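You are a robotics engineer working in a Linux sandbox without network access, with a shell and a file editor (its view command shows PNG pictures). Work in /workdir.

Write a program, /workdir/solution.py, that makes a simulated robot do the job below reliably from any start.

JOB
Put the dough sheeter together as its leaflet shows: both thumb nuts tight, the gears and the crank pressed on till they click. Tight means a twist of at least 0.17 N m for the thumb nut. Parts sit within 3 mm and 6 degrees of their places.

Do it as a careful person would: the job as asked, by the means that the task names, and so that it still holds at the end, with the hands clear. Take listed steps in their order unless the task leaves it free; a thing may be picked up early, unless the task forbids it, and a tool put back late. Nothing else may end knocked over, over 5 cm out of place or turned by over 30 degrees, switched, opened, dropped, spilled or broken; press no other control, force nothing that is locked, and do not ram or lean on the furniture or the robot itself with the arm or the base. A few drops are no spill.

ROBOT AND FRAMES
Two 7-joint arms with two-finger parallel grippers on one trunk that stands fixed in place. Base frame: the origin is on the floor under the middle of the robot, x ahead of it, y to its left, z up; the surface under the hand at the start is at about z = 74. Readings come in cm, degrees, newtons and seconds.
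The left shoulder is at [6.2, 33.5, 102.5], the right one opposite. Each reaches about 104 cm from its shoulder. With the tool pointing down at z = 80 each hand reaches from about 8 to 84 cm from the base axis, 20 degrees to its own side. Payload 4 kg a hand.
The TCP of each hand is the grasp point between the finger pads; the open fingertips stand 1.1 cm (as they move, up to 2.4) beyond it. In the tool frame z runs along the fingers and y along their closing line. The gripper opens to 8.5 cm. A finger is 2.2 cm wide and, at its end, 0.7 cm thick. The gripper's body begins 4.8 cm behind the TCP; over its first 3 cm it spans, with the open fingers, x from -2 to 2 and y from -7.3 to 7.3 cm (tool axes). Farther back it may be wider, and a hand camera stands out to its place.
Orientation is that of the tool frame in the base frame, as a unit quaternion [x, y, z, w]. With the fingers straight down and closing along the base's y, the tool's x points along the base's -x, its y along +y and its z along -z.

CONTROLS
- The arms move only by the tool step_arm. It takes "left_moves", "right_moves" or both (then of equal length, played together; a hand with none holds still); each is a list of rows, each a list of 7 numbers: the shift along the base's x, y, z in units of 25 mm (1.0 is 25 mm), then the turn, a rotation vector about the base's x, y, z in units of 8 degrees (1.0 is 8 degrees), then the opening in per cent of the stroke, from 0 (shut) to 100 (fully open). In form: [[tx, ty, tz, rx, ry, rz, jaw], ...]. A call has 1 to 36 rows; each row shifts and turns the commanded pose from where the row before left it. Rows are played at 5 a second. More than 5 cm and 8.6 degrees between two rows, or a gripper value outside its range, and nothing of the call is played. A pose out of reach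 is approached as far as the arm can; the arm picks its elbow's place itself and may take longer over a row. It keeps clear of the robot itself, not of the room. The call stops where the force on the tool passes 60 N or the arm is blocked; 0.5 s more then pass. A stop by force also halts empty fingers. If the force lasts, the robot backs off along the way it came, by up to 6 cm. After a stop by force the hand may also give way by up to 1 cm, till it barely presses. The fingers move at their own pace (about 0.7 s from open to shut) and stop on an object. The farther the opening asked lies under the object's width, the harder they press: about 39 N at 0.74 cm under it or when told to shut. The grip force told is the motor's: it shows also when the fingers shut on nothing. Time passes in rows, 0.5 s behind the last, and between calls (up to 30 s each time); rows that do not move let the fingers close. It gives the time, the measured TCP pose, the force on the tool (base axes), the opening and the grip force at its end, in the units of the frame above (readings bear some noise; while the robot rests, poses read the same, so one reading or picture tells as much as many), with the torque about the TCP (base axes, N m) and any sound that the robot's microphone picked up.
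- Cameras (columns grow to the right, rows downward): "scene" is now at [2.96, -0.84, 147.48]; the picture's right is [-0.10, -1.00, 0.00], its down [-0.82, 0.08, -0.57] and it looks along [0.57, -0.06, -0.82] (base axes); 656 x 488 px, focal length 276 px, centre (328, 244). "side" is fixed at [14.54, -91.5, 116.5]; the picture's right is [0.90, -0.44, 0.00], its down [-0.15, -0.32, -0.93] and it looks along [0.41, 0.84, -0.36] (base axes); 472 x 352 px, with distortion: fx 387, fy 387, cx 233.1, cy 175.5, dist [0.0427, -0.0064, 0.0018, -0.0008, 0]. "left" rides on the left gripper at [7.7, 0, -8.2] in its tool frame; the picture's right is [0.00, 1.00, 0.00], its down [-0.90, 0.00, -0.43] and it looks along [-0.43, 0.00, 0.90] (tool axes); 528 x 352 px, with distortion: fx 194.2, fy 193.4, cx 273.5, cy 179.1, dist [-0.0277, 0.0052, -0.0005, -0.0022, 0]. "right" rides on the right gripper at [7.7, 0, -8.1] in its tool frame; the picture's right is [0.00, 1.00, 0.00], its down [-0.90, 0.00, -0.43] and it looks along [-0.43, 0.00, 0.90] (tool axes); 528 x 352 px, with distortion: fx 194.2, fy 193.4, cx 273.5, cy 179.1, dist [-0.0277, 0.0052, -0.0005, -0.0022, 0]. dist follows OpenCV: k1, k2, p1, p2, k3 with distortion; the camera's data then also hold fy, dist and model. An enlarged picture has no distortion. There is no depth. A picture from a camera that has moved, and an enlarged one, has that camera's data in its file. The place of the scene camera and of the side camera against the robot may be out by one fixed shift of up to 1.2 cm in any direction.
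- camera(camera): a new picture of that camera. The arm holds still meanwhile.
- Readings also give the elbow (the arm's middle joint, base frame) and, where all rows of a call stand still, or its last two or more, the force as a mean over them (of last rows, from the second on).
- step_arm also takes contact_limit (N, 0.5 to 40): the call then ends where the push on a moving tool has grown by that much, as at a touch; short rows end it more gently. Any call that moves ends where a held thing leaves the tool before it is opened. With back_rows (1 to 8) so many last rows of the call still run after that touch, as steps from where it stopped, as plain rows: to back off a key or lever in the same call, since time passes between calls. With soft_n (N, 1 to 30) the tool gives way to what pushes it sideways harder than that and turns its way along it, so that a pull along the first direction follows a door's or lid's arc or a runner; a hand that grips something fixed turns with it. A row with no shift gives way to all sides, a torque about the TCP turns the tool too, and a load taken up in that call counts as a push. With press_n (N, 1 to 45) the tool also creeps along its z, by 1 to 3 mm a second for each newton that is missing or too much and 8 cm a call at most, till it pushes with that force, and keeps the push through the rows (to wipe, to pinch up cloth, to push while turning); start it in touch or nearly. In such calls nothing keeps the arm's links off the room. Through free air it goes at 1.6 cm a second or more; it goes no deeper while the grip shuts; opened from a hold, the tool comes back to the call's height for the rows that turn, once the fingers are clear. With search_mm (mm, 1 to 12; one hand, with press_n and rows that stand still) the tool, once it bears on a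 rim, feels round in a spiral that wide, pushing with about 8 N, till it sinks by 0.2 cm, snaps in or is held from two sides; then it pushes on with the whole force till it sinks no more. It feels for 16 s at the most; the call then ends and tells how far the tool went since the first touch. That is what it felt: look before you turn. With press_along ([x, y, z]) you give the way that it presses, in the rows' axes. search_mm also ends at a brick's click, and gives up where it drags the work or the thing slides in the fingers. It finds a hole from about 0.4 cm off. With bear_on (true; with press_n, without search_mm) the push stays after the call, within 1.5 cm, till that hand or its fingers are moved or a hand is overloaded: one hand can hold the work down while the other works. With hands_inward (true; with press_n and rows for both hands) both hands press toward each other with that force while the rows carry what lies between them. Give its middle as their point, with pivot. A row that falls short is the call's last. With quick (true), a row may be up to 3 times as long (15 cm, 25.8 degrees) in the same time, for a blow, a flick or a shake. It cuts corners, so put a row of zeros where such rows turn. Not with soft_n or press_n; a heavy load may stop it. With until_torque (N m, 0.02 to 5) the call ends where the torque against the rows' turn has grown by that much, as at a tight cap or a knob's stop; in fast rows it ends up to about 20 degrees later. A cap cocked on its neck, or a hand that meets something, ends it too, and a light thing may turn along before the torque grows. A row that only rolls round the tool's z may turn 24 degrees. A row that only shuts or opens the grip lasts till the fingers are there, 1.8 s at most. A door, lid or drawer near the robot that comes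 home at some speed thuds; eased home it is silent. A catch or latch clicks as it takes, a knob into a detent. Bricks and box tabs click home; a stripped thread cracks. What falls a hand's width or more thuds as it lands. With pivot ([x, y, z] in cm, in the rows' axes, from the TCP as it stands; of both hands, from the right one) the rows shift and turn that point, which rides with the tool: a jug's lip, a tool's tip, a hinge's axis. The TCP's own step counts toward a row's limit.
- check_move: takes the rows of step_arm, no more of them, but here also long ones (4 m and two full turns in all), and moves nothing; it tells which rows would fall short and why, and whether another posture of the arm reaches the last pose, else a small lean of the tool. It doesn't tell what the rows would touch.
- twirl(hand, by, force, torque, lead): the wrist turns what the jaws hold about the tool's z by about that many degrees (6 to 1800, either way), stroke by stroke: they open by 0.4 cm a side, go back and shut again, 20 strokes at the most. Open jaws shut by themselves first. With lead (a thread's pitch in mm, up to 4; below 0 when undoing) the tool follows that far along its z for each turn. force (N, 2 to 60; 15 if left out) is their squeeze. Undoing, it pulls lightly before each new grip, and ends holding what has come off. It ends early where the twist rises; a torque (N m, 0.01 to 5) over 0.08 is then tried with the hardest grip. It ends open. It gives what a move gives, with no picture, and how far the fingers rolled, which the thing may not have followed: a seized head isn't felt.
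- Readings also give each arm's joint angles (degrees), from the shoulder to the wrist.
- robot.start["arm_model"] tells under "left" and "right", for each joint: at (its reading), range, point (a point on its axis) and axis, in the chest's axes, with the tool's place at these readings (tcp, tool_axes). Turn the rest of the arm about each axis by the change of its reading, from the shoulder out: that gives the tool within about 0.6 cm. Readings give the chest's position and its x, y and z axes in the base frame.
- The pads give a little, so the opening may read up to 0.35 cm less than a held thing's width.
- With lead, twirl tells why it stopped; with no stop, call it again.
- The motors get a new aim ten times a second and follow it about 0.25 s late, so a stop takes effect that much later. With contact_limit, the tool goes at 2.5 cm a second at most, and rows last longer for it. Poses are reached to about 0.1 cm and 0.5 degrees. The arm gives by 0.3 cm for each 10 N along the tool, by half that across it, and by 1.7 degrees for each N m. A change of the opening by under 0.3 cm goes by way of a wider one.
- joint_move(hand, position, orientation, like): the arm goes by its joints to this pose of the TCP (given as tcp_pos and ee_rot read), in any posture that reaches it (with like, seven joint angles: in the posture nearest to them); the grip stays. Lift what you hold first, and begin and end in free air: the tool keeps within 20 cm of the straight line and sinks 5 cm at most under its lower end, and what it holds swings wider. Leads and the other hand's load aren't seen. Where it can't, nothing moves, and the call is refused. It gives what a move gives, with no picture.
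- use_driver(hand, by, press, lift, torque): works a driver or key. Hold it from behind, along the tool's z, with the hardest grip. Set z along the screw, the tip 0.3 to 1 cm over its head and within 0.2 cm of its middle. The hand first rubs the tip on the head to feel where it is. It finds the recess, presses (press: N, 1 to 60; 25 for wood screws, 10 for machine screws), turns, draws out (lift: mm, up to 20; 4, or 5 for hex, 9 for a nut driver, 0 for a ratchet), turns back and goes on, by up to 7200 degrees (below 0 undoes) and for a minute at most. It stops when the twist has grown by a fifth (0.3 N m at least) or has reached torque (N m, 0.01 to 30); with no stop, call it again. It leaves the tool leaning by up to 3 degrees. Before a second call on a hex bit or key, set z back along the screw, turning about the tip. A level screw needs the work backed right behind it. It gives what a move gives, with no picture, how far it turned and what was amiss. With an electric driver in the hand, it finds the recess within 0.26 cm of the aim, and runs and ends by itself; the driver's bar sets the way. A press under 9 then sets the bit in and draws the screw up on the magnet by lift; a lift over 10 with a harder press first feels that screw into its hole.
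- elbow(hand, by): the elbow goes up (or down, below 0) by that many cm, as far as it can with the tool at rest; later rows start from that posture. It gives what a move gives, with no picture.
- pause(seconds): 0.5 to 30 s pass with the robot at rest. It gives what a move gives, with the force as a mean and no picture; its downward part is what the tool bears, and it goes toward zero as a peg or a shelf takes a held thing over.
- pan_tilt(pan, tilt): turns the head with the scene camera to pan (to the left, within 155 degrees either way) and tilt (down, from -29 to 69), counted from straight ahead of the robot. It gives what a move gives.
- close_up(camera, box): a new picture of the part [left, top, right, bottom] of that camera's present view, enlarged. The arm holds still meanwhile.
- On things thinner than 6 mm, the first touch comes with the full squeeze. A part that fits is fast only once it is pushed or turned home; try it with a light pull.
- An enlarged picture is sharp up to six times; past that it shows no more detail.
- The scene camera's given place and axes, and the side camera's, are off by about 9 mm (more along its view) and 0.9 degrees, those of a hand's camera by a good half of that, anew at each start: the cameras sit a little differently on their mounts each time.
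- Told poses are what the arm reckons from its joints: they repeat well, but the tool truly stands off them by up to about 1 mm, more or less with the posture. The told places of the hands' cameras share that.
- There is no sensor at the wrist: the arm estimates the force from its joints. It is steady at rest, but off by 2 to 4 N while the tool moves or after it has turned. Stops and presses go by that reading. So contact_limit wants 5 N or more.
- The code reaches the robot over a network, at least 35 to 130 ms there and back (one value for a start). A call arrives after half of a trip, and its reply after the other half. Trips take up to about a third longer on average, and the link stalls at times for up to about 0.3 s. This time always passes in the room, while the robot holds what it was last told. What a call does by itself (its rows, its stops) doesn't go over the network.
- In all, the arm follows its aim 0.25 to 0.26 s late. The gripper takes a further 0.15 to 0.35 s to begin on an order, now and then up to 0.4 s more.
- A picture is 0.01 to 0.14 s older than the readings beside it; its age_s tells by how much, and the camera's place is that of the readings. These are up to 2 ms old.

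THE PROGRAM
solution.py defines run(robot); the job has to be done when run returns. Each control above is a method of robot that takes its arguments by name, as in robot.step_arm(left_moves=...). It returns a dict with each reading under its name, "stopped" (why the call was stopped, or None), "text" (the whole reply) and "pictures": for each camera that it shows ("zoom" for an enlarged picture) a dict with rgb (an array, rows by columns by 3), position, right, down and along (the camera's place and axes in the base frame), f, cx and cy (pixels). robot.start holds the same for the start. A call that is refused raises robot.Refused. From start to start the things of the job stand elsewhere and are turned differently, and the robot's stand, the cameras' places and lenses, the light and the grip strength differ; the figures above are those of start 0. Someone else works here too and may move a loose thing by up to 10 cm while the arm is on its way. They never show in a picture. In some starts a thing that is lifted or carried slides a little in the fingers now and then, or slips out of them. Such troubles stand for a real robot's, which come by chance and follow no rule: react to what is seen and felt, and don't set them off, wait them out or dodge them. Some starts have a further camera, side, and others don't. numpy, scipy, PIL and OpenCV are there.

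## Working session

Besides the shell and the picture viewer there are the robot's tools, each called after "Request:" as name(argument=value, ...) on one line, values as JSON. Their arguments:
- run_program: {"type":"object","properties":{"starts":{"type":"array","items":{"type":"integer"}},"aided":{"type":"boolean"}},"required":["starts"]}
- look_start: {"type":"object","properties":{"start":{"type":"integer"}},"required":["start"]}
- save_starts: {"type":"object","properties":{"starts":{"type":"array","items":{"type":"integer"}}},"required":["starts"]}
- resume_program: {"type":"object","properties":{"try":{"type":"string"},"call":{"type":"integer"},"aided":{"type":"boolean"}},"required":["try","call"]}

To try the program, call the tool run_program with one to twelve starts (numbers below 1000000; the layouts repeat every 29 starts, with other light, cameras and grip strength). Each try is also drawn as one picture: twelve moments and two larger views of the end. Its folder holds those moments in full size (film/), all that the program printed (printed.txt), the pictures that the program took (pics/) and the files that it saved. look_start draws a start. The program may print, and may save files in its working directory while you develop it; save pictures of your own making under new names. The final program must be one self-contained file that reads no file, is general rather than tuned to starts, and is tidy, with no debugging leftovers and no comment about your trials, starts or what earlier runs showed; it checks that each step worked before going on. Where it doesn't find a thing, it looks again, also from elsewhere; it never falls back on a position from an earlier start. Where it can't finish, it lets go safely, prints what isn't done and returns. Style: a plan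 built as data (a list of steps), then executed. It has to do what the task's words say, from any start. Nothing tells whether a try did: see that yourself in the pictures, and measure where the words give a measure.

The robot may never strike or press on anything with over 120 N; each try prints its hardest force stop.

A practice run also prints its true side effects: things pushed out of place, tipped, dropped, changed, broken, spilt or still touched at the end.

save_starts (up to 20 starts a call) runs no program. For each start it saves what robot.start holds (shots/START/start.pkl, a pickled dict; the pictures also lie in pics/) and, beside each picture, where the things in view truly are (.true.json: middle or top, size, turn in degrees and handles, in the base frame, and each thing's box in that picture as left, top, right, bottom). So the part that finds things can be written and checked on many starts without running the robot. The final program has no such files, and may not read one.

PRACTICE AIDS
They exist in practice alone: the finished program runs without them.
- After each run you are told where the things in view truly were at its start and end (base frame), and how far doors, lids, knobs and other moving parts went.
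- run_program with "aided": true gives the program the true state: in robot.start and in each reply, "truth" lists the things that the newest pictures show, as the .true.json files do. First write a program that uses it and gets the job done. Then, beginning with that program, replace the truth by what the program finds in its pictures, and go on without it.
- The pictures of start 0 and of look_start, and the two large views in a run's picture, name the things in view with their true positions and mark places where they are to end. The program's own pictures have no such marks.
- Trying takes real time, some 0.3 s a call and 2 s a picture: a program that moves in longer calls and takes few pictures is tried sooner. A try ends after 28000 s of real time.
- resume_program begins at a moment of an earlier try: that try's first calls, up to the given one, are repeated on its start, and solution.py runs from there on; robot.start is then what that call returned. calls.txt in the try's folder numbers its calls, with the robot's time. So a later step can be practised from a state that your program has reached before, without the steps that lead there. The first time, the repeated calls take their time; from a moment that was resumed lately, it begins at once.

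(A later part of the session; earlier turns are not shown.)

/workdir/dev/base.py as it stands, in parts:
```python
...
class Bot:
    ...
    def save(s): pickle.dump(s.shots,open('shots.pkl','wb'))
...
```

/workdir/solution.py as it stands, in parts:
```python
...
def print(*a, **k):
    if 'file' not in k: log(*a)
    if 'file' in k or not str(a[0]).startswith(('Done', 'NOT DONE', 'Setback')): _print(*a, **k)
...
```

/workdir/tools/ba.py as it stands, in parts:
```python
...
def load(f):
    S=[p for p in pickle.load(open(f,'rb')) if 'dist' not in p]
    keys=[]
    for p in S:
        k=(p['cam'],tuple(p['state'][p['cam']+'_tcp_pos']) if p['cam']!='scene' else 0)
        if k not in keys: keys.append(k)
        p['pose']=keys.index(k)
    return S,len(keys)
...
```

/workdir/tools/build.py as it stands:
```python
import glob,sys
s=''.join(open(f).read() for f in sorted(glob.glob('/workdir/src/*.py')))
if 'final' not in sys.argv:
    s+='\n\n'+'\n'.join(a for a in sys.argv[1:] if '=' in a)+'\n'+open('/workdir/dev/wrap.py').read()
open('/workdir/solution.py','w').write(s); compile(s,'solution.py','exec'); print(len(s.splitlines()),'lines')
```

```bash
cd /workdir && python3 tools/build.py final && sed -n '/STEP 1/,$p' runs/047_start116/log.txt | cut -c1-210 | head -70; grep -c . runs/047_start116/log.txt; grep Setback runs/047_start116/log.txt
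```

```text
2557 lines
  65.8 STEP 1 call 39 real 95 cpu 49: have the frame within reach
 233.3   #30 likeliest bearing block [ 19.7  -47.91  75.04] ERR [-18.2  -28.61  -0.76] tilt 0 [ 23.52 -29.6   75.01] ERR [ -7.78 -15.7   -0.79] tilt 0
 243.4   #31 study bearing block 0.01/(0.01/36 0.02/36) d[0. 0. 0. 0. 0. 0.] [ 19.7  -47.91  75.04] yaw 57.3 up [1. 0. 0.] low 0.04 ERR [-18.2  -28.61  -0.76] tilt 0 0.3s
 255.4   #32 study bearing block 0.01/(0.01/35 0.01/38) d[0. 0. 0. 0. 0. 0.] [ 23.52 -29.6   75.01] yaw 56.9 up [ 1. -0. -0.] low 0.01 ERR [ -7.78 -15.7   -0.79] tilt 0 1.2s
 294.4   #36 study brass gear 0.08/(0.09/52 0.08/53) d[0. 0. 0. 0. 0. 0.] [ 31.39 -13.99  76.4 ] yaw -90.1 up [ 0.01 -0.    1.  ] low 0.18 ERR [-30.21   8.61  -0.1 ] tilt 90 6.4s
 294.4 Setback (have the frame within reach): the brass gear is not where it seemed to be
 312.1   #38 likeliest brass gear [ 61.95 -22.52  76.39] ERR [ 0.35  0.08 -0.11] tilt 90 [ 31.16 -13.46  76.78] ERR [-30.44   9.14   0.28] tilt 90
 331.0   #39 study brass gear 0.50/(0.48/43 0.44/49) d[ 0.02 -0.21  0.11 35.97  0.57  0.5 ] [ 61.74 -22.55  76.5 ] yaw -89.5 up [-0.    0.58  0.81] low 0.28 ERR [0.14 0.05 0.  ] tilt 90 12.1s
 331.0   tip_merit 0.54 ERR [0.14 0.05 0.  ] tilt 90 0.0s
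 331.0   tip_merit 0.39 ERR [0.14 0.05 0.  ] tilt 90 0.0s
 346.8   #40 likeliest bearing block [ 31.28 -13.77  75.76] ERR [-0.02  0.13 -0.04] tilt 0 [ 31.64 -15.2   78.74] ERR [ 0.34 -1.3   2.94] tilt 0
 354.5   #41 study bearing block 0.47/(0.55/36 0.50/36) d[ 0.04  0.13 -0.02  0.24  0.21 -0.03] [ 31.37 -13.86  75.74] yaw -112.3 up [-0.  0.  1.] low -0.11 ERR [ 0.07  0.04 -0.06] tilt 0 12.2s
 354.5   needed_pushes [array([-8., -0., -0., -0., -0., -0.])] 12.2s
 354.5   route bearing cap left cost 1.0 w 2.0 tilts [0, 1] open [3.5, 3.5]  0.3s
 387.6   #42 study bearing cap 0.50/(0.51/44 0.49/45) d[-0.07  0.66  0.32  9.81 -0.45  4.15] [33.81  0.1  76.32] yaw 10.8 up [0.03 0.17 0.98] low -0.06 ERR [ 0.11  0.1  -0.08] tilt 10 3.4s
 387.6   route bearing cap left cost 2.1 w 2.0 tilts [0, 10] open [3.5, 3.5]  0.6s
 400.9   #43 settle bearing cap 0.66/31 d[-0.05 -0.    0.02 -0.31  0.03 -0.22] [33.76  0.09 76.34] yaw 10.5 up [0.03 0.17 0.99] low -0.03 ERR [ 0.06  0.09 -0.06] tilt 10 0.1s
 410.5   pick bearing cap True w 1.99 0.1s
 413.3   #44 track_hold bearing cap 0.58/26 d[ 0.    0.02  0.02 -0.12  0.24 -0.14]  ERR [-0.02  0.07  0.  ] tilt 0 0.8s
 421.0     c221 step_arm left {'contact_limit': 7} [48.0, 8.0, 78.89] F [1.1, 1.1, 0.3] T [-0.03, 0.15, 0.05] w 1.99 stopped in row 21 (left hand): the force on the tool changed by as much as was asked  
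 424.1   set_down [48.03  8.01 86.87] 0.9s
 424.1   route bearing block left cost 0.2 w 2.0 tilts [0, 0] open [3.5, 3.5]  0.4s
 443.0   #45 study bearing block 0.47/(0.53/27 0.45/39) d[ 0.   -0.08  0.03 -0.14 -0.12 -0.01] [ 31.38 -13.85  75.78] yaw -112.4 up [-0. -0.  1.] low -0.06 ERR [ 0.08  0.05 -0.02] tilt 0 2.3s
 443.0   route bearing block left cost 0.2 w 2.0 tilts [0, 0] open [3.5, 3.5]  0.3s
 451.7   #46 settle bearing block 0.56/31 d[ 0.03 -0.08  0.    0.03  0.13  0.06] [ 31.3  -13.85  75.78] yaw -112.3 up [-0. -0.  1.] low -0.06 ERR [-0.    0.05 -0.02] tilt 0 0.1s
 461.2     c237 step_arm left {} [31.33, -13.85, 95.18] F [1.4, -0.3, 3.8] T [0.01, 0.15, -0.15] w 0.0 stopped in row 11 (left hand): the held thing left the tool thud 
 461.2   pick bearing block None w 0.00 0.1s
 461.2 Setback (have the frame within reach): the bearing block slipped out of the fingers
 546.1   #57 likeliest bearing block [ 64.56 -26.49  76.89] ERR [26.66 -7.19  1.09] tilt 0 [ 64.5  -25.12  78.4 ] ERR [26.6  -5.82  2.6 ] tilt 0
 581.8   #58 study bearing block 0.07/(0.09/30 0.12/29) d[0. 0. 0. 0. 0. 0.] [ 64.56 -26.49  76.89] yaw 0.5 up [ 0.04 -0.74 -0.67] low 0.44 ERR [26.66 -7.19  1.09] tilt 0 10.1s
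 597.6   #59 study bearing block 0.04/(0.08/30 0.07/25) d[0. 0. 0. 0. 0. 0.] [ 64.5  -25.12  78.4 ] yaw -179.4 up [-0.04  0.77 -0.64] low 1.96 ERR [26.6  -5.82  2.6 ] tilt 0 9.7s
 632.0   #64 likeliest bearing block [ 71.57 -39.64  84.61] ERR [ 33.67 -20.34   8.81] tilt 0
 641.4   #65 study bearing block 0.02/(0.06/27 0.02/36) d[0. 0. 0. 0. 0. 0.] [ 71.57 -39.64  84.61] yaw 30.3 up [-0. -0.  1.] low 8.77 ERR [ 33.67 -20.34   8.81] tilt 0 8.4s
 656.5   #67 likeliest bearing block [48.98 19.46 76.  ] ERR [11.08 38.76  0.2 ] tilt 0
 666.1   #68 study bearing block 0.03/(0.04/26 0.06/34) d[0. 0. 0. 0. 0. 0.] [48.98 19.46 76.  ] yaw -90.1 up [0.05 1.   0.  ] low 0.34 ERR [11.08 38.76  0.2 ] tilt 0 9.5s
 697.2   #72 likeliest bearing block [ 63.81 -59.65  76.29] ERR [ 25.91 -40.35   0.49] tilt 0 [ 58.63 -58.64  75.55] ERR [ 20.73 -39.34  -0.25] tilt 0
 711.0   #73 study bearing block 0.19/(0.23/30 0.49/32) d[  -0.14    0.34    4.89  129.46 -101.86  -17.08] [ 64.04 -60.97  76.98] yaw 179.6 up [-0.21  0.92  0.32] low 0.70 ERR [ 26.14 -41.67   1.18] tilt 0 9.5s
 727.9   #74 study bearing block 0.17/(0.20/24 0.21/30) d[0. 0. 0. 0. 0. 0.] [ 58.63 -58.64  75.55] yaw -0.0 up [-0.01 -1.    0.  ] low -0.07 ERR [ 20.73 -39.34  -0.25] tilt 0 9.5s
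 740.5   #75 likeliest bearing block [37.94  8.64 75.59] ERR [ 0.04 27.94 -0.21] tilt 0
 752.3   #76 study bearing block 0.09/(0.15/27 0.10/23) d[0. 0. 0. 0. 0. 0.] [37.94  8.64 75.59] yaw 179.3 up [1.   0.   0.03] low 0.53 ERR [ 0.04 27.94 -0.21] tilt 0 9.8s
 765.8   #77 likeliest bearing block [ 53.55 -58.71  76.48] ERR [ 15.65 -39.41   0.68] tilt 0
 773.6   #78 study bearing block 0.02/(0.02/13 0.04/25) d[0. 0. 0. 0. 0. 0.] [ 53.55 -58.71  76.48] yaw -79.6 up [1.   0.01 0.  ] low 1.46 ERR [ 15.65 -39.41   0.68] tilt 0 9.6s
 814.0   #82 study brass gear 0.48/(0.40/50 0.46/49) d[ -0.32  -0.15  -0.23 -35.58  -0.19   1.1 ] [ 61.74 -22.48  76.5 ] yaw -89.5 up [ 0. -0.  1.] low 0.28 ERR [0.14 0.12 0.  ] tilt 90 4.4s
 814.0   tip_merit 0.70 ERR [0.14 0.12 0.  ] tilt 90 0.0s
 814.0   tip_merit 0.29 ERR [0.14 0.12 0.  ] tilt 90 0.0s
 814.0 Setback (have the frame within reach): the bearing block is not to be seen
 831.9   #83 likeliest bearing block [ 60.72 -60.13  76.18] ERR [ 22.82 -40.83   0.38] tilt 0 [ 59.82 -60.15  78.49] ERR [ 21.92 -40.85   2.69] tilt 0
 843.1   #84 study bearing block 0.08/(0.15/24 0.09/33) d[0. 0. 0. 0. 0. 0.] [ 60.72 -60.13  76.18] yaw 180.0 up [0. 1. 0.] low 0.57 ERR [ 22.82 -40.83   0.38] tilt 0 10.4s
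 860.6   #85 study bearing block 0.24/(0.40/31 0.49/32) d[ 0.55  1.3   0.16 14.65  1.67 10.85] [ 59.17 -60.06  79.33] yaw 179.9 up [ 0.18  0.95 -0.25] low 3.17 ERR [ 21.27 -40.76   3.53] tilt 0 11.6s
 944.1   #94 likeliest bearing block [ 60.7  -60.14  76.45] ERR [ 22.8  -40.84   0.65] tilt 0 [ 63.45 -60.14  75.82] ERR [ 25.55 -40.84   0.02] tilt 0
 982.0   #95 study bearing block 0.05/(0.16/30 0.07/27) d[0. 0. 0. 0. 0. 0.] [ 60.7  -60.14  76.45] yaw 178.5 up [-0.26  0.97  0.02] low 0.62 ERR [ 22.8  -40.84   0.65] tilt 0 13.0s
1005.8   #96 study bearing block 0.01/(0.13/30 0.02/20) d[0. 0. 0. 0. 0. 0.] [ 63.45 -60.14  75.82] yaw -180.0 up [0.04 1.   0.01] low 0.17 ERR [ 25.55 -40.84   0.02] tilt 0 11.5s
1005.8   #97 likeliest bearing block [37.56  3.05 76.66] ERR [-0.34 22.35  0.86] tilt 0
1043.8   #98 study bearing block 0.01/(0.01/33 0.06/33) d[0. 0. 0. 0. 0. 0.] [37.56  3.05 76.66] yaw -171.0 up [ 0.46 -0.84 -0.29] low 0.33 ERR [-0.34 22.35  0.86] tilt 0 10.1s
1150.5   #111 likeliest bearing block [ 53.79 -60.64  79.79] ERR [ 15.89 -41.34   3.99] tilt 0
1158.9   #112 study bearing block 0.04/(0.04/32 0.07/36) d[0. 0. 0. 0. 0. 0.] [ 53.79 -60.64  79.79] yaw 52.1 up [ 1.    0.02 -0.01] low 4.74 ERR [ 15.89 -41.34   3.99] tilt 0 10.6s
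1185.2   #115 likeliest bearing block [19.09 63.59 78.  ] ERR [-18.81  82.89   2.2 ] tilt 0
1200.4   #116 study bearing block 0.01/(0.04/24 0.01/36) d[0. 0. 0. 0. 0. 0.] [19.09 63.59 78.  ] yaw 152.6 up [-1. -0. -0.] low 3.00 ERR [-18.81  82.89   2.2 ] tilt 0 0.9s
1200.4 Setback (have the frame within reach): the bearing block is not to be seen
1282.0   #127 likeliest bearing block [38.08  2.75 76.57] ERR [ 0.18 22.05  0.77] tilt 0
1327.1   #128 study bearing block 0.01/(0.01/31 0.04/28) d[0. 0. 0. 0. 0. 0.] [38.08  2.75 76.57] yaw -77.9 up [ 0.67 -0.25  0.7 ] low 0.22 ERR [ 0.18 22.05  0.77] tilt 0 11.6s
1424.1   #138 likeliest bearing block [ 58.97 -32.21  78.38] ERR [ 21.07 -12.91   2.58] tilt 0 [ 59.85 -32.21  76.21] ERR [ 21.95 -12.91   0.41] tilt 0
1434.3   #139 study bearing block 0.02/(0.22/23 0.03/34) d[0. 0. 0. 0. 0. 0.] [ 58.97 -32.21  78.38] yaw -89.3 up [ 0.   -1.   -0.01] low 2.77 ERR [ 21.07 -12.91   2.58] tilt 0 11.8s
1457.4   #140 study bearing block 0.10/(0.19/28 0.12/37) d[0. 0. 0. 0. 0. 0.] [ 59.85 -32.21  76.21] yaw -89.3 up [-0.    1.   -0.01] low 0.60 ERR [ 21.95 -12.91   0.41] tilt 0 12.1s
1476.8   #141 likeliest bearing block [ 58.96 -63.74  78.82] ERR [ 21.06 -44.44   3.02] tilt 0 [ 61.56 -63.92  78.81] ERR [ 23.66 -44.62   3.01] tilt 0
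1491.0   #142 study bearing block 0.02/(0.03/36 0.02/39) d[0. 0. 0. 0. 0. 0.] [ 58.96 -63.74  78.82] yaw 0.2 up [-0.  0.  1.] low 2.98 ERR [ 21.06 -44.44   3.02] tilt 0 11.1s
1511.5   #143 study bearing block 0.03/(0.03/19 0.17/26) d[0. 0. 0. 0. 0. 0.] [ 61.56 -63.92  78.81] yaw -89.8 up [-0. -0. -1.] low 2.97 ERR [ 23.66 -44.62   3.01] tilt 0 12.4s
1536.7   #145 likeliest bearing block [ 18.07 -47.66  77.99] ERR [-19.83 -28.36   2.19] tilt 0
1546.5   #146 study bearing block 0.00/(0.02/35 0.00/31) d[0. 0. 0. 0. 0. 0.] [ 18.07 -47.66  77.99] yaw 95.0 up [ 1.   -0.01 -0.  ] low 2.98 ERR [-19.83 -28.36   2.19] tilt 0 0.8s
1567.8   #149 likeliest bearing block [19.56 47.07 75.  ] ERR [-18.34  66.37  -0.8 ] tilt 0 [21.83 46.5  78.  ] ERR [-16.07  65.8    2.2 ] tilt 0
124
 294.4 Setback (have the frame within reach): the brass gear is not where it seemed to be
 461.2 Setback (have the frame within reach): the bearing block slipped out of the fingers
 814.0 Setback (have the frame within reach): the bearing block is not to be seen
1200.4 Setback (have the frame within reach): the bearing block is not to be seen
1606.9 Setback (have the frame within reach): the bearing block is not to be seen
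1954.2 Setback (have the frame within reach): the bearing block is not to be seen
```

Request:
run_program(starts=[123,124,125,126,127,128])

```text
start 123: the program ran to its end; ended at 1202 s after 503 calls; force stops 0; side effects: none; picture: runs/048_start123/film.png
truly, at the start (base frame, cm): sheeter frame middle [52.2, 7.1, 82.9], turned -96.0 degrees; roller scraper middle [32.1, 39.0, 75.8], turned 98.0 degrees; steel roller middle [52.5, 25.5, 76.5], turned -90.0 degrees; blue roller middle [51.3, 32.5, 76.5], turned -90.0 degrees; bearing block middle [65.4, 11.5, 75.8], turned 31.0 degrees; bearing cap middle [30.3, 14.8, 76.2], turned 41.0 degrees; feed shelf middle [51.2, -17.8, 75.0], turned -98.0 degrees; bearing block middle [33.1, -8.9, 75.8], turned -84.0 degrees; bearing cap middle [31.6, -20.6, 76.2], turned 179.0 degrees; feed shelf middle [43.5, -32.6, 75.0], turned 4.0 degrees; tie bar middle [59.7, 41.4, 75.1], turned 165.0 degrees; gear guard middle [38.5, -40.0, 80.2], turned 81.0 degrees; thumb nut middle [36.7, -16.4, 74.9], turned -156.0 degrees; thumb nut middle [72.3, -14.1, 74.9], turned -6.0 degrees; brass gear middle [61.6, -12.6, 76.5], turned -180.0 degrees; black gear middle [61.6, -17.4, 76.5], turned -180.0 degrees
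truly, at the end (base frame, cm): sheeter frame middle [52.2, 7.1, 82.9], turned -96.0 degrees; roller scraper middle [52.4, 8.3, 77.2], turned 84.0 degrees; steel roller middle [52.1, 6.3, 81.2], turned 174.0 degrees; blue roller middle [52.2, 7.6, 85.5], turned 174.0 degrees; bearing block middle [53.3, 18.1, 84.0], turned 84.0 degrees; bearing cap middle [53.4, 18.0, 88.5], turned 84.0 degrees; feed shelf middle [46.3, 8.9, 83.6], turned 84.0 degrees; bearing block middle [51.4, -1.5, 84.0], turned -96.0 degrees; bearing cap middle [51.4, -1.5, 88.5], turned -96.0 degrees; feed shelf middle [58.3, 7.7, 83.6], turned -96.0 degrees; tie bar middle [55.0, 8.0, 90.4], turned 84.0 degrees; gear guard middle [51.2, -3.8, 84.2], turned -96.0 degrees; thumb nut middle [54.0, -1.7, 91.0], turned -172.0 degrees; thumb nut middle [56.0, 17.8, 91.0], turned -72.0 degrees; brass gear middle [51.1, -3.3, 81.2], turned 174.0 degrees; black gear middle [51.1, -3.2, 85.5], turned 174.0 degrees
Done: find the frame and the parts
Done: have the frame within reach
Done: make room round the frame
Done: lay the scraper in the base's channel
Done: lay the steel roller in the lower slots
Done: slide a bearing block in at the gear end
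Done: slide a bearing block in at the plain end
Done: lay the blue roller on the blocks
Done: set a feed shelf on the pins of the studs' side
Done: set a feed shelf on the pins of the other side
Done: set a bearing cap on the gear end
Done: set a bearing cap on the plain end
Done: lay the tie bar over the studs
Done: put a thumb nut on the gear end's stud
Done: screw the gear end's thumb nut tight
Done: put a thumb nut on the plain end's stud
Done: screw the plain end's thumb nut tight
Done: press the brass gear on the steel roller
Done: press the black gear on the blue roller
Done: stand the gear guard in its pocket
Done: press the crank on the steel roller
Done: see that the shelves and the guard still sit

start 124: the program ran to its end; ended at 1629 s after 660 calls; force stops 0; side effects: none; picture: runs/048_start124/film.png
truly, at the start (base frame, cm): sheeter frame middle [45.5, -2.3, 82.9], turned -92.0 degrees; roller scraper middle [27.9, 30.7, 75.8], turned -70.0 degrees; steel roller middle [47.5, 15.5, 76.5], turned -90.0 degrees; blue roller middle [46.3, 22.5, 76.5], turned -90.0 degrees; bearing block middle [58.4, -7.0, 75.8], turned -10.0 degrees; bearing cap middle [27.1, -11.2, 76.2], turned 70.0 degrees; feed shelf middle [33.5, -22.0, 75.0], turned -11.0 degrees; bearing block middle [25.4, -1.5, 75.8], turned 1.0 degrees; bearing cap middle [32.4, 12.3, 75.2], turned 149.0 degrees; feed shelf middle [35.5, -45.9, 75.0], turned -26.0 degrees; tie bar middle [43.5, 35.8, 75.1], turned 131.0 degrees; gear guard middle [60.0, -33.7, 80.7], turned -94.0 degrees; thumb nut middle [32.1, -1.7, 74.9], turned 0.0 degrees; thumb nut middle [49.1, -24.6, 74.9], turned -94.0 degrees; brass gear middle [56.6, -22.6, 76.5], turned -180.0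 degrees; black gear middle [56.6, -27.4, 76.5], turned -180.0 degrees
truly, at the end (base frame, cm): sheeter frame middle [45.5, -2.3, 82.9], turned -92.0 degrees; roller scraper middle [45.5, -1.0, 77.2], turned -92.0 degrees; steel roller middle [45.5, -3.1, 81.2], turned 178.0 degrees; blue roller middle [45.5, -1.8, 85.5], turned 178.0 degrees; bearing block middle [45.8, 8.8, 84.0], turned 88.0 degrees; bearing cap middle [45.3, -10.9, 88.5], turned 88.0 degrees; feed shelf middle [51.5, -1.3, 83.6], turned 88.0 degrees; bearing block middle [45.2, -10.9, 84.0], turned -92.0 degrees; bearing cap middle [45.9, 8.7, 88.5], turned -92.0 degrees; feed shelf middle [39.5, -0.9, 83.6], turned 88.0 degrees; tie bar middle [48.3, -1.2, 90.4], turned 88.0 degrees; gear guard middle [45.2, -13.1, 84.2], turned -92.0 degrees; thumb nut middle [47.9, -10.9, 91.0], turned -55.0 degrees; thumb nut middle [48.5, 8.6, 91.0], turned -95.0 degrees; brass gear middle [45.2, -12.7, 81.2], turned 178.0 degrees; black gear middle [45.1, -12.7, 85.5], turned 178.0 degrees
Done: find the frame and the parts
Done: have the frame within reach
Done: make room round the frame
Done: lay the scraper in the base's channel
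Done: lay the steel roller in the lower slots
Done: slide a bearing block in at the gear end
Done: slide a bearing block in at the plain end
Done: lay the blue roller on the blocks
Done: set a feed shelf on the pins of the studs' side
Done: set a feed shelf on the pins of the other side
Done: set a bearing cap on the gear end
Done: set a bearing cap on the plain end
Done: lay the tie bar over the studs
Done: put a thumb nut on the gear end's stud
Done: screw the gear end's thumb nut tight
Done: put a thumb nut on the plain end's stud
Done: screw the plain end's thumb nut tight
Done: press the brass gear on the steel roller
Done: press the black gear on the blue roller
Done: stand the gear guard in its pocket
Done: press the crank on the steel roller
Done: see that the shelves and the guard still sit

start 125: the program ran to its end; ended at 1164 s after 489 calls; force stops 0; side effects: none; picture: runs/048_start125/film.png
truly, at the start (base frame, cm): sheeter frame middle [44.0, 2.8, 82.9], turned -99.0 degrees; roller scraper middle [47.1, 40.8, 75.8], turned -5.0 degrees; steel roller middle [47.5, 20.5, 76.5], turned -90.0 degrees; blue roller middle [46.3, 27.5, 76.5], turned -90.0 degrees; bearing block middle [28.5, -11.6, 75.8], turned -35.0 degrees; bearing cap middle [28.2, -3.7, 76.2], turned 15.0 degrees; feed shelf middle [42.4, -26.9, 75.0], turned -14.0 degrees; bearing block middle [25.6, -23.7, 75.8], turned 98.0 degrees; bearing cap middle [26.4, 6.3, 76.2], turned 25.0 degrees; feed shelf middle [34.9, -40.7, 75.0], turned 154.0 degrees; tie bar middle [37.4, 34.1, 75.1], turned -172.0 degrees; gear guard middle [58.3, -45.8, 80.2], turned -128.0 degrees; thumb nut middle [36.1, -14.3, 74.9], turned -25.0 degrees; thumb nut middle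 [45.2, -18.3, 74.9], turned -163.0 degrees; brass gear middle [56.6, -17.6, 76.5], turned -180.0 degrees; black gear middle [56.6, -22.4, 76.5], turned -180.0 degrees
truly, at the end (base frame, cm): sheeter frame middle [44.0, 2.8, 82.9], turned -99.0 degrees; roller scraper middle [44.1, 4.0, 77.2], turned -99.0 degrees; steel roller middle [43.8, 2.1, 81.2], turned 171.0 degrees; blue roller middle [44.1, 3.3, 85.5], turned 171.0 degrees; bearing block middle [42.6, -5.7, 84.0], turned 81.0 degrees; bearing cap middle [45.8, 13.7, 88.5], turned 82.0 degrees; feed shelf middle [50.1, 3.1, 83.6], turned 81.0 degrees; bearing block middle [45.8, 13.7, 84.0], turned 81.0 degrees; bearing cap middle [42.6, -5.7, 88.5], turned -99.0 degrees; feed shelf middle [38.3, 5.0, 83.6], turned -100.0 degrees; tie bar middle [46.9, 3.6, 90.4], turned 81.0 degrees; gear guard middle [42.3, -7.9, 84.2], turned -99.0 degrees; thumb nut middle [48.4, 13.2, 91.0], turned 16.0 degrees; thumb nut middle [45.3, -6.1, 91.0], turned -175.0 degrees; brass gear middle [42.3, -7.5, 81.2], turned 171.0 degrees; black gear middle [42.3, -7.5, 85.5], turned 171.0 degrees
Done: find the frame and the parts
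Done: have the frame within reach
Done: make room round the frame
Done: lay the scraper in the base's channel
Done: lay the steel roller in the lower slots
Done: slide a bearing block in at the gear end
Done: slide a bearing block in at the plain end
Done: lay the blue roller on the blocks
Done: set a feed shelf on the pins of the studs' side
Done: set a feed shelf on the pins of the other side
Done: set a bearing cap on the gear end
Done: set a bearing cap on the plain end
Done: lay the tie bar over the studs
Done: put a thumb nut on the gear end's stud
Done: screw the gear end's thumb nut tight
Done: put a thumb nut on the plain end's stud
Done: screw the plain end's thumb nut tight
Done: press the brass gear on the steel roller
Done: press the black gear on the blue roller
Done: stand the gear guard in its pocket
Done: press the crank on the steel roller
Done: see that the shelves and the guard still sit

start 126: the program ran to its end; ended at 1715 s after 671 calls; force stops 0; side effects: none; picture: runs/048_start126/film.png
truly, at the start (base frame, cm): sheeter frame middle [69.5, 15.5, 82.9], turned 3.0 degrees; roller scraper middle [69.3, 55.8, 75.8], turned -138.0 degrees; steel roller middle [67.5, 30.5, 76.5], turned -90.0 degrees; blue roller middle [66.3, 37.5, 76.5], turned -90.0 degrees; bearing block middle [47.5, 28.8, 75.8], turned 16.0 degrees; bearing cap middle [48.1, 8.0, 76.2], turned 178.0 degrees; feed shelf middle [53.0, -19.1, 75.0], turned -2.0 degrees; bearing block middle [63.9, 1.8, 75.8], turned 27.0 degrees; bearing cap middle [56.0, -3.5, 76.2], turned -113.0 degrees; feed shelf middle [56.5, -32.7, 75.0], turned 173.0 degrees; tie bar middle [75.0, 43.2, 75.1], turned 175.0 degrees; gear guard middle [48.0, -9.7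, 80.2], turned 151.0 degrees; thumb nut middle [81.0, -3.0, 74.9], turned 58.0 degrees; thumb nut middle [70.7, 1.7, 74.9], turned -1.0 degrees; brass gear middle [76.6, -7.6, 76.5], turned -180.0 degrees; black gear middle [76.6, -12.4, 76.5], turned -180.0 degrees
truly, at the end (base frame, cm): sheeter frame middle [65.8, 12.6, 82.9], turned 93.0 degrees; roller scraper middle [65.9, 11.3, 77.2], turned 92.0 degrees; steel roller middle [65.8, 13.3, 81.2], turned -177.0 degrees; blue roller middle [65.8, 12.1, 85.5], turned 2.0 degrees; bearing block middle [66.3, 1.5, 84.0], turned 92.0 degrees; bearing cap middle [65.4, 21.1, 88.5], turned -87.0 degrees; feed shelf middle [59.9, 11.1, 83.6], turned 93.0 degrees; bearing block middle [65.4, 21.2, 84.0], turned 92.0 degrees; bearing cap middle [66.3, 1.5, 88.5], turned -87.0 degrees; feed shelf middle [71.8, 11.6, 83.6], turned 93.0 degrees; tie bar middle [63.2, 11.2, 90.4], turned 93.0 degrees; gear guard middle [65.3, 23.4, 84.2], turned 92.0 degrees; thumb nut middle [63.6, 1.4, 91.0], turned 34.0 degrees; thumb nut middle [62.7, 21.0, 91.0], turned -28.0 degrees; brass gear middle [65.4, 23.0, 81.2], turned 3.0 degrees; black gear middle [65.3, 23.0, 85.5], turned 2.0 degrees
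Done: find the frame and the parts
Done: have the frame within reach
Done: make room round the frame
Done: lay the scraper in the base's channel
Done: lay the steel roller in the lower slots
Done: slide a bearing block in at the gear end
Done: slide a bearing block in at the plain end
Done: lay the blue roller on the blocks
Done: set a feed shelf on the pins of the studs' side
Done: set a feed shelf on the pins of the other side
Done: set a bearing cap on the gear end
Setback (set a bearing cap on the plain end): the bearing cap could not reach its seat as it was held
Done: set a bearing cap on the plain end
Done: lay the tie bar over the studs
Done: put a thumb nut on the gear end's stud
Done: screw the gear end's thumb nut tight
Done: put a thumb nut on the plain end's stud
Done: screw the plain end's thumb nut tight
Done: press the brass gear on the steel roller
Done: press the black gear on the blue roller
Done: stand the gear guard in its pocket
Done: press the crank on the steel roller
Done: see that the shelves and the guard still sit

start 127: the program ran to its end; ended at 1275 s after 533 calls; force stops 0; side effects: none; picture: runs/048_start127/film.png
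truly, at the start (base frame, cm): sheeter frame middle [57.5, 7.0, 82.9], turned -88.0 degrees; roller scraper middle [34.6, 23.7, 75.8], turned -94.0 degrees; steel roller middle [57.5, 25.5, 76.5], turned -90.0 degrees; blue roller middle [56.3, 32.5, 76.5], turned -90.0 degrees; bearing block middle [33.8, 7.4, 75.8], turned 114.0 degrees; bearing cap middle [72.1, 12.8, 76.2], turned 13.0 degrees; feed shelf middle [53.5, -16.8, 75.0], turned 124.0 degrees; bearing block middle [45.3, 2.8, 75.8], turned 168.0 degrees; bearing cap middle [41.8, 13.5, 76.7], turned -90.0 degrees; feed shelf middle [43.5, -35.0, 75.0], turned 0.0 degrees; tie bar middle [43.5, 50.3, 75.1], turned 77.0 degrees; gear guard middle [77.3, -21.7, 80.2], turned 30.0 degrees; thumb nut middle [40.0, -25.8, 74.9], turned 167.0 degrees; thumb nut middle [40.2, 1.4, 74.9], turned 84.0 degrees; brass gear middle [66.6, -12.6, 76.5], turned -180.0 degrees; black gear middle [66.6, -17.4, 76.5], turned -180.0 degrees
truly, at the end (base frame, cm): sheeter frame middle [57.5, 7.0, 82.9], turned -88.0 degrees; roller scraper middle [57.5, 8.2, 77.2], turned 92.0 degrees; steel roller middle [57.6, 6.2, 81.2], turned -178.0 degrees; blue roller middle [57.5, 7.5, 85.5], turned -179.0 degrees; bearing block middle [57.7, -1.6, 84.0], turned 91.0 degrees; bearing cap middle [57.3, 17.9, 88.5], turned -88.0 degrees; feed shelf middle [63.6, 8.3, 83.6], turned -88.0 degrees; bearing block middle [57.2, 18.0, 84.0], turned 92.0 degrees; bearing cap middle [57.8, -1.6, 88.5], turned -89.0 degrees; feed shelf middle [51.5, 8.0, 83.6], turned 92.0 degrees; tie bar middle [60.2, 8.2, 90.4], turned -88.0 degrees; gear guard middle [57.9, -3.8, 84.2], turned -89.0 degrees; thumb nut middle [59.9, 18.0, 91.0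], turned -162.0 degrees; thumb nut middle [60.5, -1.5, 91.0], turned 69.0 degrees; brass gear middle [57.8, -3.5, 81.2], turned -178.0 degrees; black gear middle [57.7, -3.4, 85.5], turned -179.0 degrees
Done: find the frame and the parts
Done: have the frame within reach
Done: make room round the frame
Setback (lay the scraper in the base's channel): the scraper could not reach its seat as it was held
Done: lay the scraper in the base's channel
Done: lay the steel roller in the lower slots
Done: slide a bearing block in at the gear end
Done: slide a bearing block in at the plain end
Done: lay the blue roller on the blocks
Done: set a feed shelf on the pins of the studs' side
Done: set a feed shelf on the pins of the other side
Done: set a bearing cap on the gear end
Done: set a bearing cap on the plain end
Done: lay the tie bar over the studs
Done: put a thumb nut on the gear end's stud
Done: screw the gear end's thumb nut tight
Done: put a thumb nut on the plain end's stud
Done: screw the plain end's thumb nut tight
Done: press the brass gear on the steel roller
Done: press the black gear on the blue roller
Done: stand the gear guard in its pocket
Done: press the crank on the steel roller
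Done: see that the shelves and the guard still sit

start 128: the program ran to its end; ended at 1472 s after 822 calls; force stops 0; side effects: none; picture: runs/048_start128/film.png
truly, at the start (base frame, cm): sheeter frame middle [51.8, 8.4, 82.9], turned -81.0 degrees; roller scraper middle [54.3, 47.8, 75.8], turned 13.0 degrees; steel roller middle [47.5, 25.5, 76.5], turned -90.0 degrees; blue roller middle [46.3, 32.5, 76.5], turned -90.0 degrees; bearing block middle [30.3, 24.1, 75.8], turned -125.0 degrees; bearing cap middle [27.9, 38.4, 76.2], turned 137.0 degrees; feed shelf middle [34.2, -19.0, 75.0], turned -151.0 degrees; bearing block middle [29.8, 29.4, 75.8], turned -88.0 degrees; bearing cap middle [27.8, 0.7, 76.2], turned -2.0 degrees; feed shelf middle [33.6, -35.7, 75.0], turned -32.0 degrees; tie bar middle [45.9, 38.8, 75.1], turned -3.0 degrees; gear guard middle [55.9, -32.0, 80.2], turned -40.0 degrees; thumb nut middle [25.5, 24.2, 74.9], turned 80.0 degrees; thumb nut middle [49.8, -35.3, 74.9], turned 110.0 degrees; brass gear middle [56.6, -12.6, 76.5], turned -180.0 degrees; black gear middle [56.6, -17.4, 76.5], turned -180.0 degrees
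truly, at the end (base frame, cm): sheeter frame middle [51.8, 8.4, 82.9], turned -81.0 degrees; roller scraper middle [51.6, 9.6, 77.2], turned -81.0 degrees; steel roller middle [51.9, 7.6, 81.2], turned -171.0 degrees; blue roller middle [51.7, 8.9, 85.5], turned -171.0 degrees; bearing block middle [50.1, 19.3, 84.0], turned -81.0 degrees; bearing cap middle [27.9, 38.4, 76.2], turned 137.0 degrees; feed shelf middle [57.5, 10.5, 83.6], turned -81.0 degrees; bearing block middle [53.1, -0.1, 84.0], turned 99.0 degrees; bearing cap middle [19.4, -2.6, 5.3], turned 12.0 degrees; feed shelf middle [45.7, 8.7, 83.6], turned 99.0 degrees; tie bar middle [45.8, 38.8, 75.1], turned -3.0 degrees; gear guard middle [55.9, -32.0, 80.2], turned -40.0 degrees; thumb nut middle [25.5, 24.2, 74.9], turned 80.0 degrees; thumb nut middle [49.8, -35.3, 74.9], turned 110.0 degrees; brass gear middle [56.6, -12.6, 76.5], turned -180.0 degrees; black gear middle [56.6, -17.4, 76.5], turned -180.0 degrees
Done: find the frame and the parts
Done: have the frame within reach
Done: make room round the frame
Done: lay the scraper in the base's channel
Done: lay the steel roller in the lower slots
Done: slide a bearing block in at the gear end
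Setback (slide a bearing block in at the plain end): the bearing block slipped out of the fingers
Setback (slide a bearing block in at the plain end): the bearing block slipped out of the fingers
Setback (slide a bearing block in at the plain end): the bearing block slipped out of the fingers
Done: slide a bearing block in at the plain end
Done: lay the blue roller on the blocks
Done: set a feed shelf on the pins of the studs' side
Done: set a feed shelf on the pins of the other side
Setback (set a bearing cap on the gear end): the bearing cap is not where it seemed to be
Setback (set a bearing cap on the gear end): the bearing cap is not to be seen
Setback (set a bearing cap on the gear end): the bearing cap is not to be seen
Setback (set a bearing cap on the gear end): the bearing cap is not to be seen
Setback (set a bearing cap on the gear end): the bearing cap is not to be seen
NOT DONE: set a bearing cap on the gear end
NOT DONE: set a bearing cap on the plain end
NOT DONE: lay the tie bar over the studs
NOT DONE: put a thumb nut on the gear end's stud
NOT DONE: screw the gear end's thumb nut tight
NOT DONE: put a thumb nut on the plain end's stud
NOT DONE: screw the plain end's thumb nut tight
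NOT DONE: press the brass gear on the steel roller
NOT DONE: press the black gear on the blue roller
NOT DONE: stand the gear guard in its pocket
NOT DONE: press the crank on the steel roller
NOT DONE: see that the shelves and the guard still sit
```

```bash
cd /workdir && cp solution.py /tmp/solution_048.py && python3 - <<'EOF'
import glob,os,json,numpy as np
from PIL import Image, ImageDraw
ps=sorted(glob.glob('/workdir/runs/048_start128/pics/*.png'),key=lambda p:int(os.path.basename(p).split('_')[0]))
P=np.array([27.8,0.7,76.2]); cells=[]
for p in ps:
    n=int(os.path.basename(p).split('_')[0])
    if n>330 or n<40: continue
    d=json.load(open(p[:-4]+'.json')); l=np.array([d['right'],d['down'],d['along']])@(P-d['position'])
    im=Image.open(p).convert('RGB'); u,v=l[:2]/l[2]*d['f']+[d['cx'],d['cy']]
    print(n,np.round(d['position']).astype(int).tolist(),end='; ')
    if l[2]>0 and 0<u<im.width and 0<v<im.height:
        dr=ImageDraw.Draw(im); r=5*d['f']/l[2]; dr.ellipse((u-r,v-r,u+r,v+r),outline=(0,255,0)); im.thumbnail((330,230)); ImageDraw.Draw(im).text((3,3),os.path.basename(p),fill=(0,255,0)); cells.append(im)
cells=cells[:20]
o=Image.new('RGB',(330*4,230*((len(cells)+3)//4)))
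for k,c in enumerate(cells): o.paste(c,(k%4*330,k//4*230))
o.save('view/b.png')
EOF
```

```text
41 [62, 15, 106]; 42 [62, 15, 106]; 43 [62, 15, 106]; 44 [62, 15, 106]; 47 [47, 0, 106]; 48 [47, 0, 106]; 51 [65, 43, 106]; 53 [55, 60, 107]; 57 [60, 49, 94]; 66 [52, 4, 108]; 69 [52, 4, 90]; 75 [52, 4, 95]; 80 [52, 16, 106]; 82 [52, 35, 107]; 83 [52, 35, 106]; 84 [52, 35, 106]; 88 [51, 29, 93]; 96 [52, 4, 106]; 99 [52, 4, 94]; 104 [52, 4, 98]; 109 [39, 24, 106]; 111 [30, 41, 106]; 115 [42, 30, 92]; 123 [43, -1, 106]; 125 [43, -1, 100]; 131 [41, -2, 100]; 136 [25, 15, 106]; 138 [41, 24, 106]; 141 [40, 17, 92]; 150 [40, 18, 107]; 151 [40, 18, 107]; 152 [40, 18, 107]; 153 [40, 18, 107]; 157 [2, 0, 147]; 158 [2, 0, 147]; 159 [2, 0, 147]; 160 [2, 0, 147]; 161 [2, 0, 147]; 162 [2, 0, 147]; 163 [2, 0, 147]; 164 [2, 0, 147]; 165 [2, 0, 147]; 166 [2, 0, 147]; 167 [2, 0, 147]; 168 [2, 0, 147]; 169 [2, 0, 147]; 172 [47, 28, 107]; 174 [30, 38, 107]; 178 [51, 26, 87]; 189 [44, -26, 106]; 190 [44, -26, 106]; 191 [44, -26, 106]; 192 [44, -26, 106]; 195 [2, 0, 147]; 196 [2, 0, 147]; 197 [2, 0, 147]; 198 [2, 0, 147]; 199 [2, 0, 147]; 200 [2, 0, 147]; 201 [2, 0, 147]; 202 [2, 0, 147]; 203 [2, 0, 147]; 204 [2, 0, 147]; 205 [2, 0, 147]; 206 [2, 0, 147]; 207 [2, 0, 147]; 210 [35, 3, 106]; 212 [16, 3, 106]; 216 [39, 17, 87]; 223 [50, 48, 108]; 229 [50, 44, 106]; 230 [50, 44, 106]; 231 [50, 44, 106]; 232 [50, 44, 106]; 234 [53, 38, 106]; 236 [41, 17, 107]; 240 [55, 48, 93]; 247 [41, -21, 110]; 256 [44, -26, 106]; 258 [57, -4, 107]; 261 [51, -22, 94]; 269 [58, 21, 108]; 271 [58, 21, 102]; 276 [58, 21, 102]; 281 [56, 33, 107]; 283 [39, 23, 106]; 284 [39, 23, 106]; 285 [39, 23, 106]; 288 [53, 33, 93]; 295 [53, 2, 107]; 298 [53, 2, 100]; 303 [53, 2, 103]; 307 [34, -19, 106]; 309 [58, -5, 107]; 312 [45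, -22, 93]; 320 [64, 20, 106]; 322 [64, 20, 96]; 327 [64, 20, 101]; 
```

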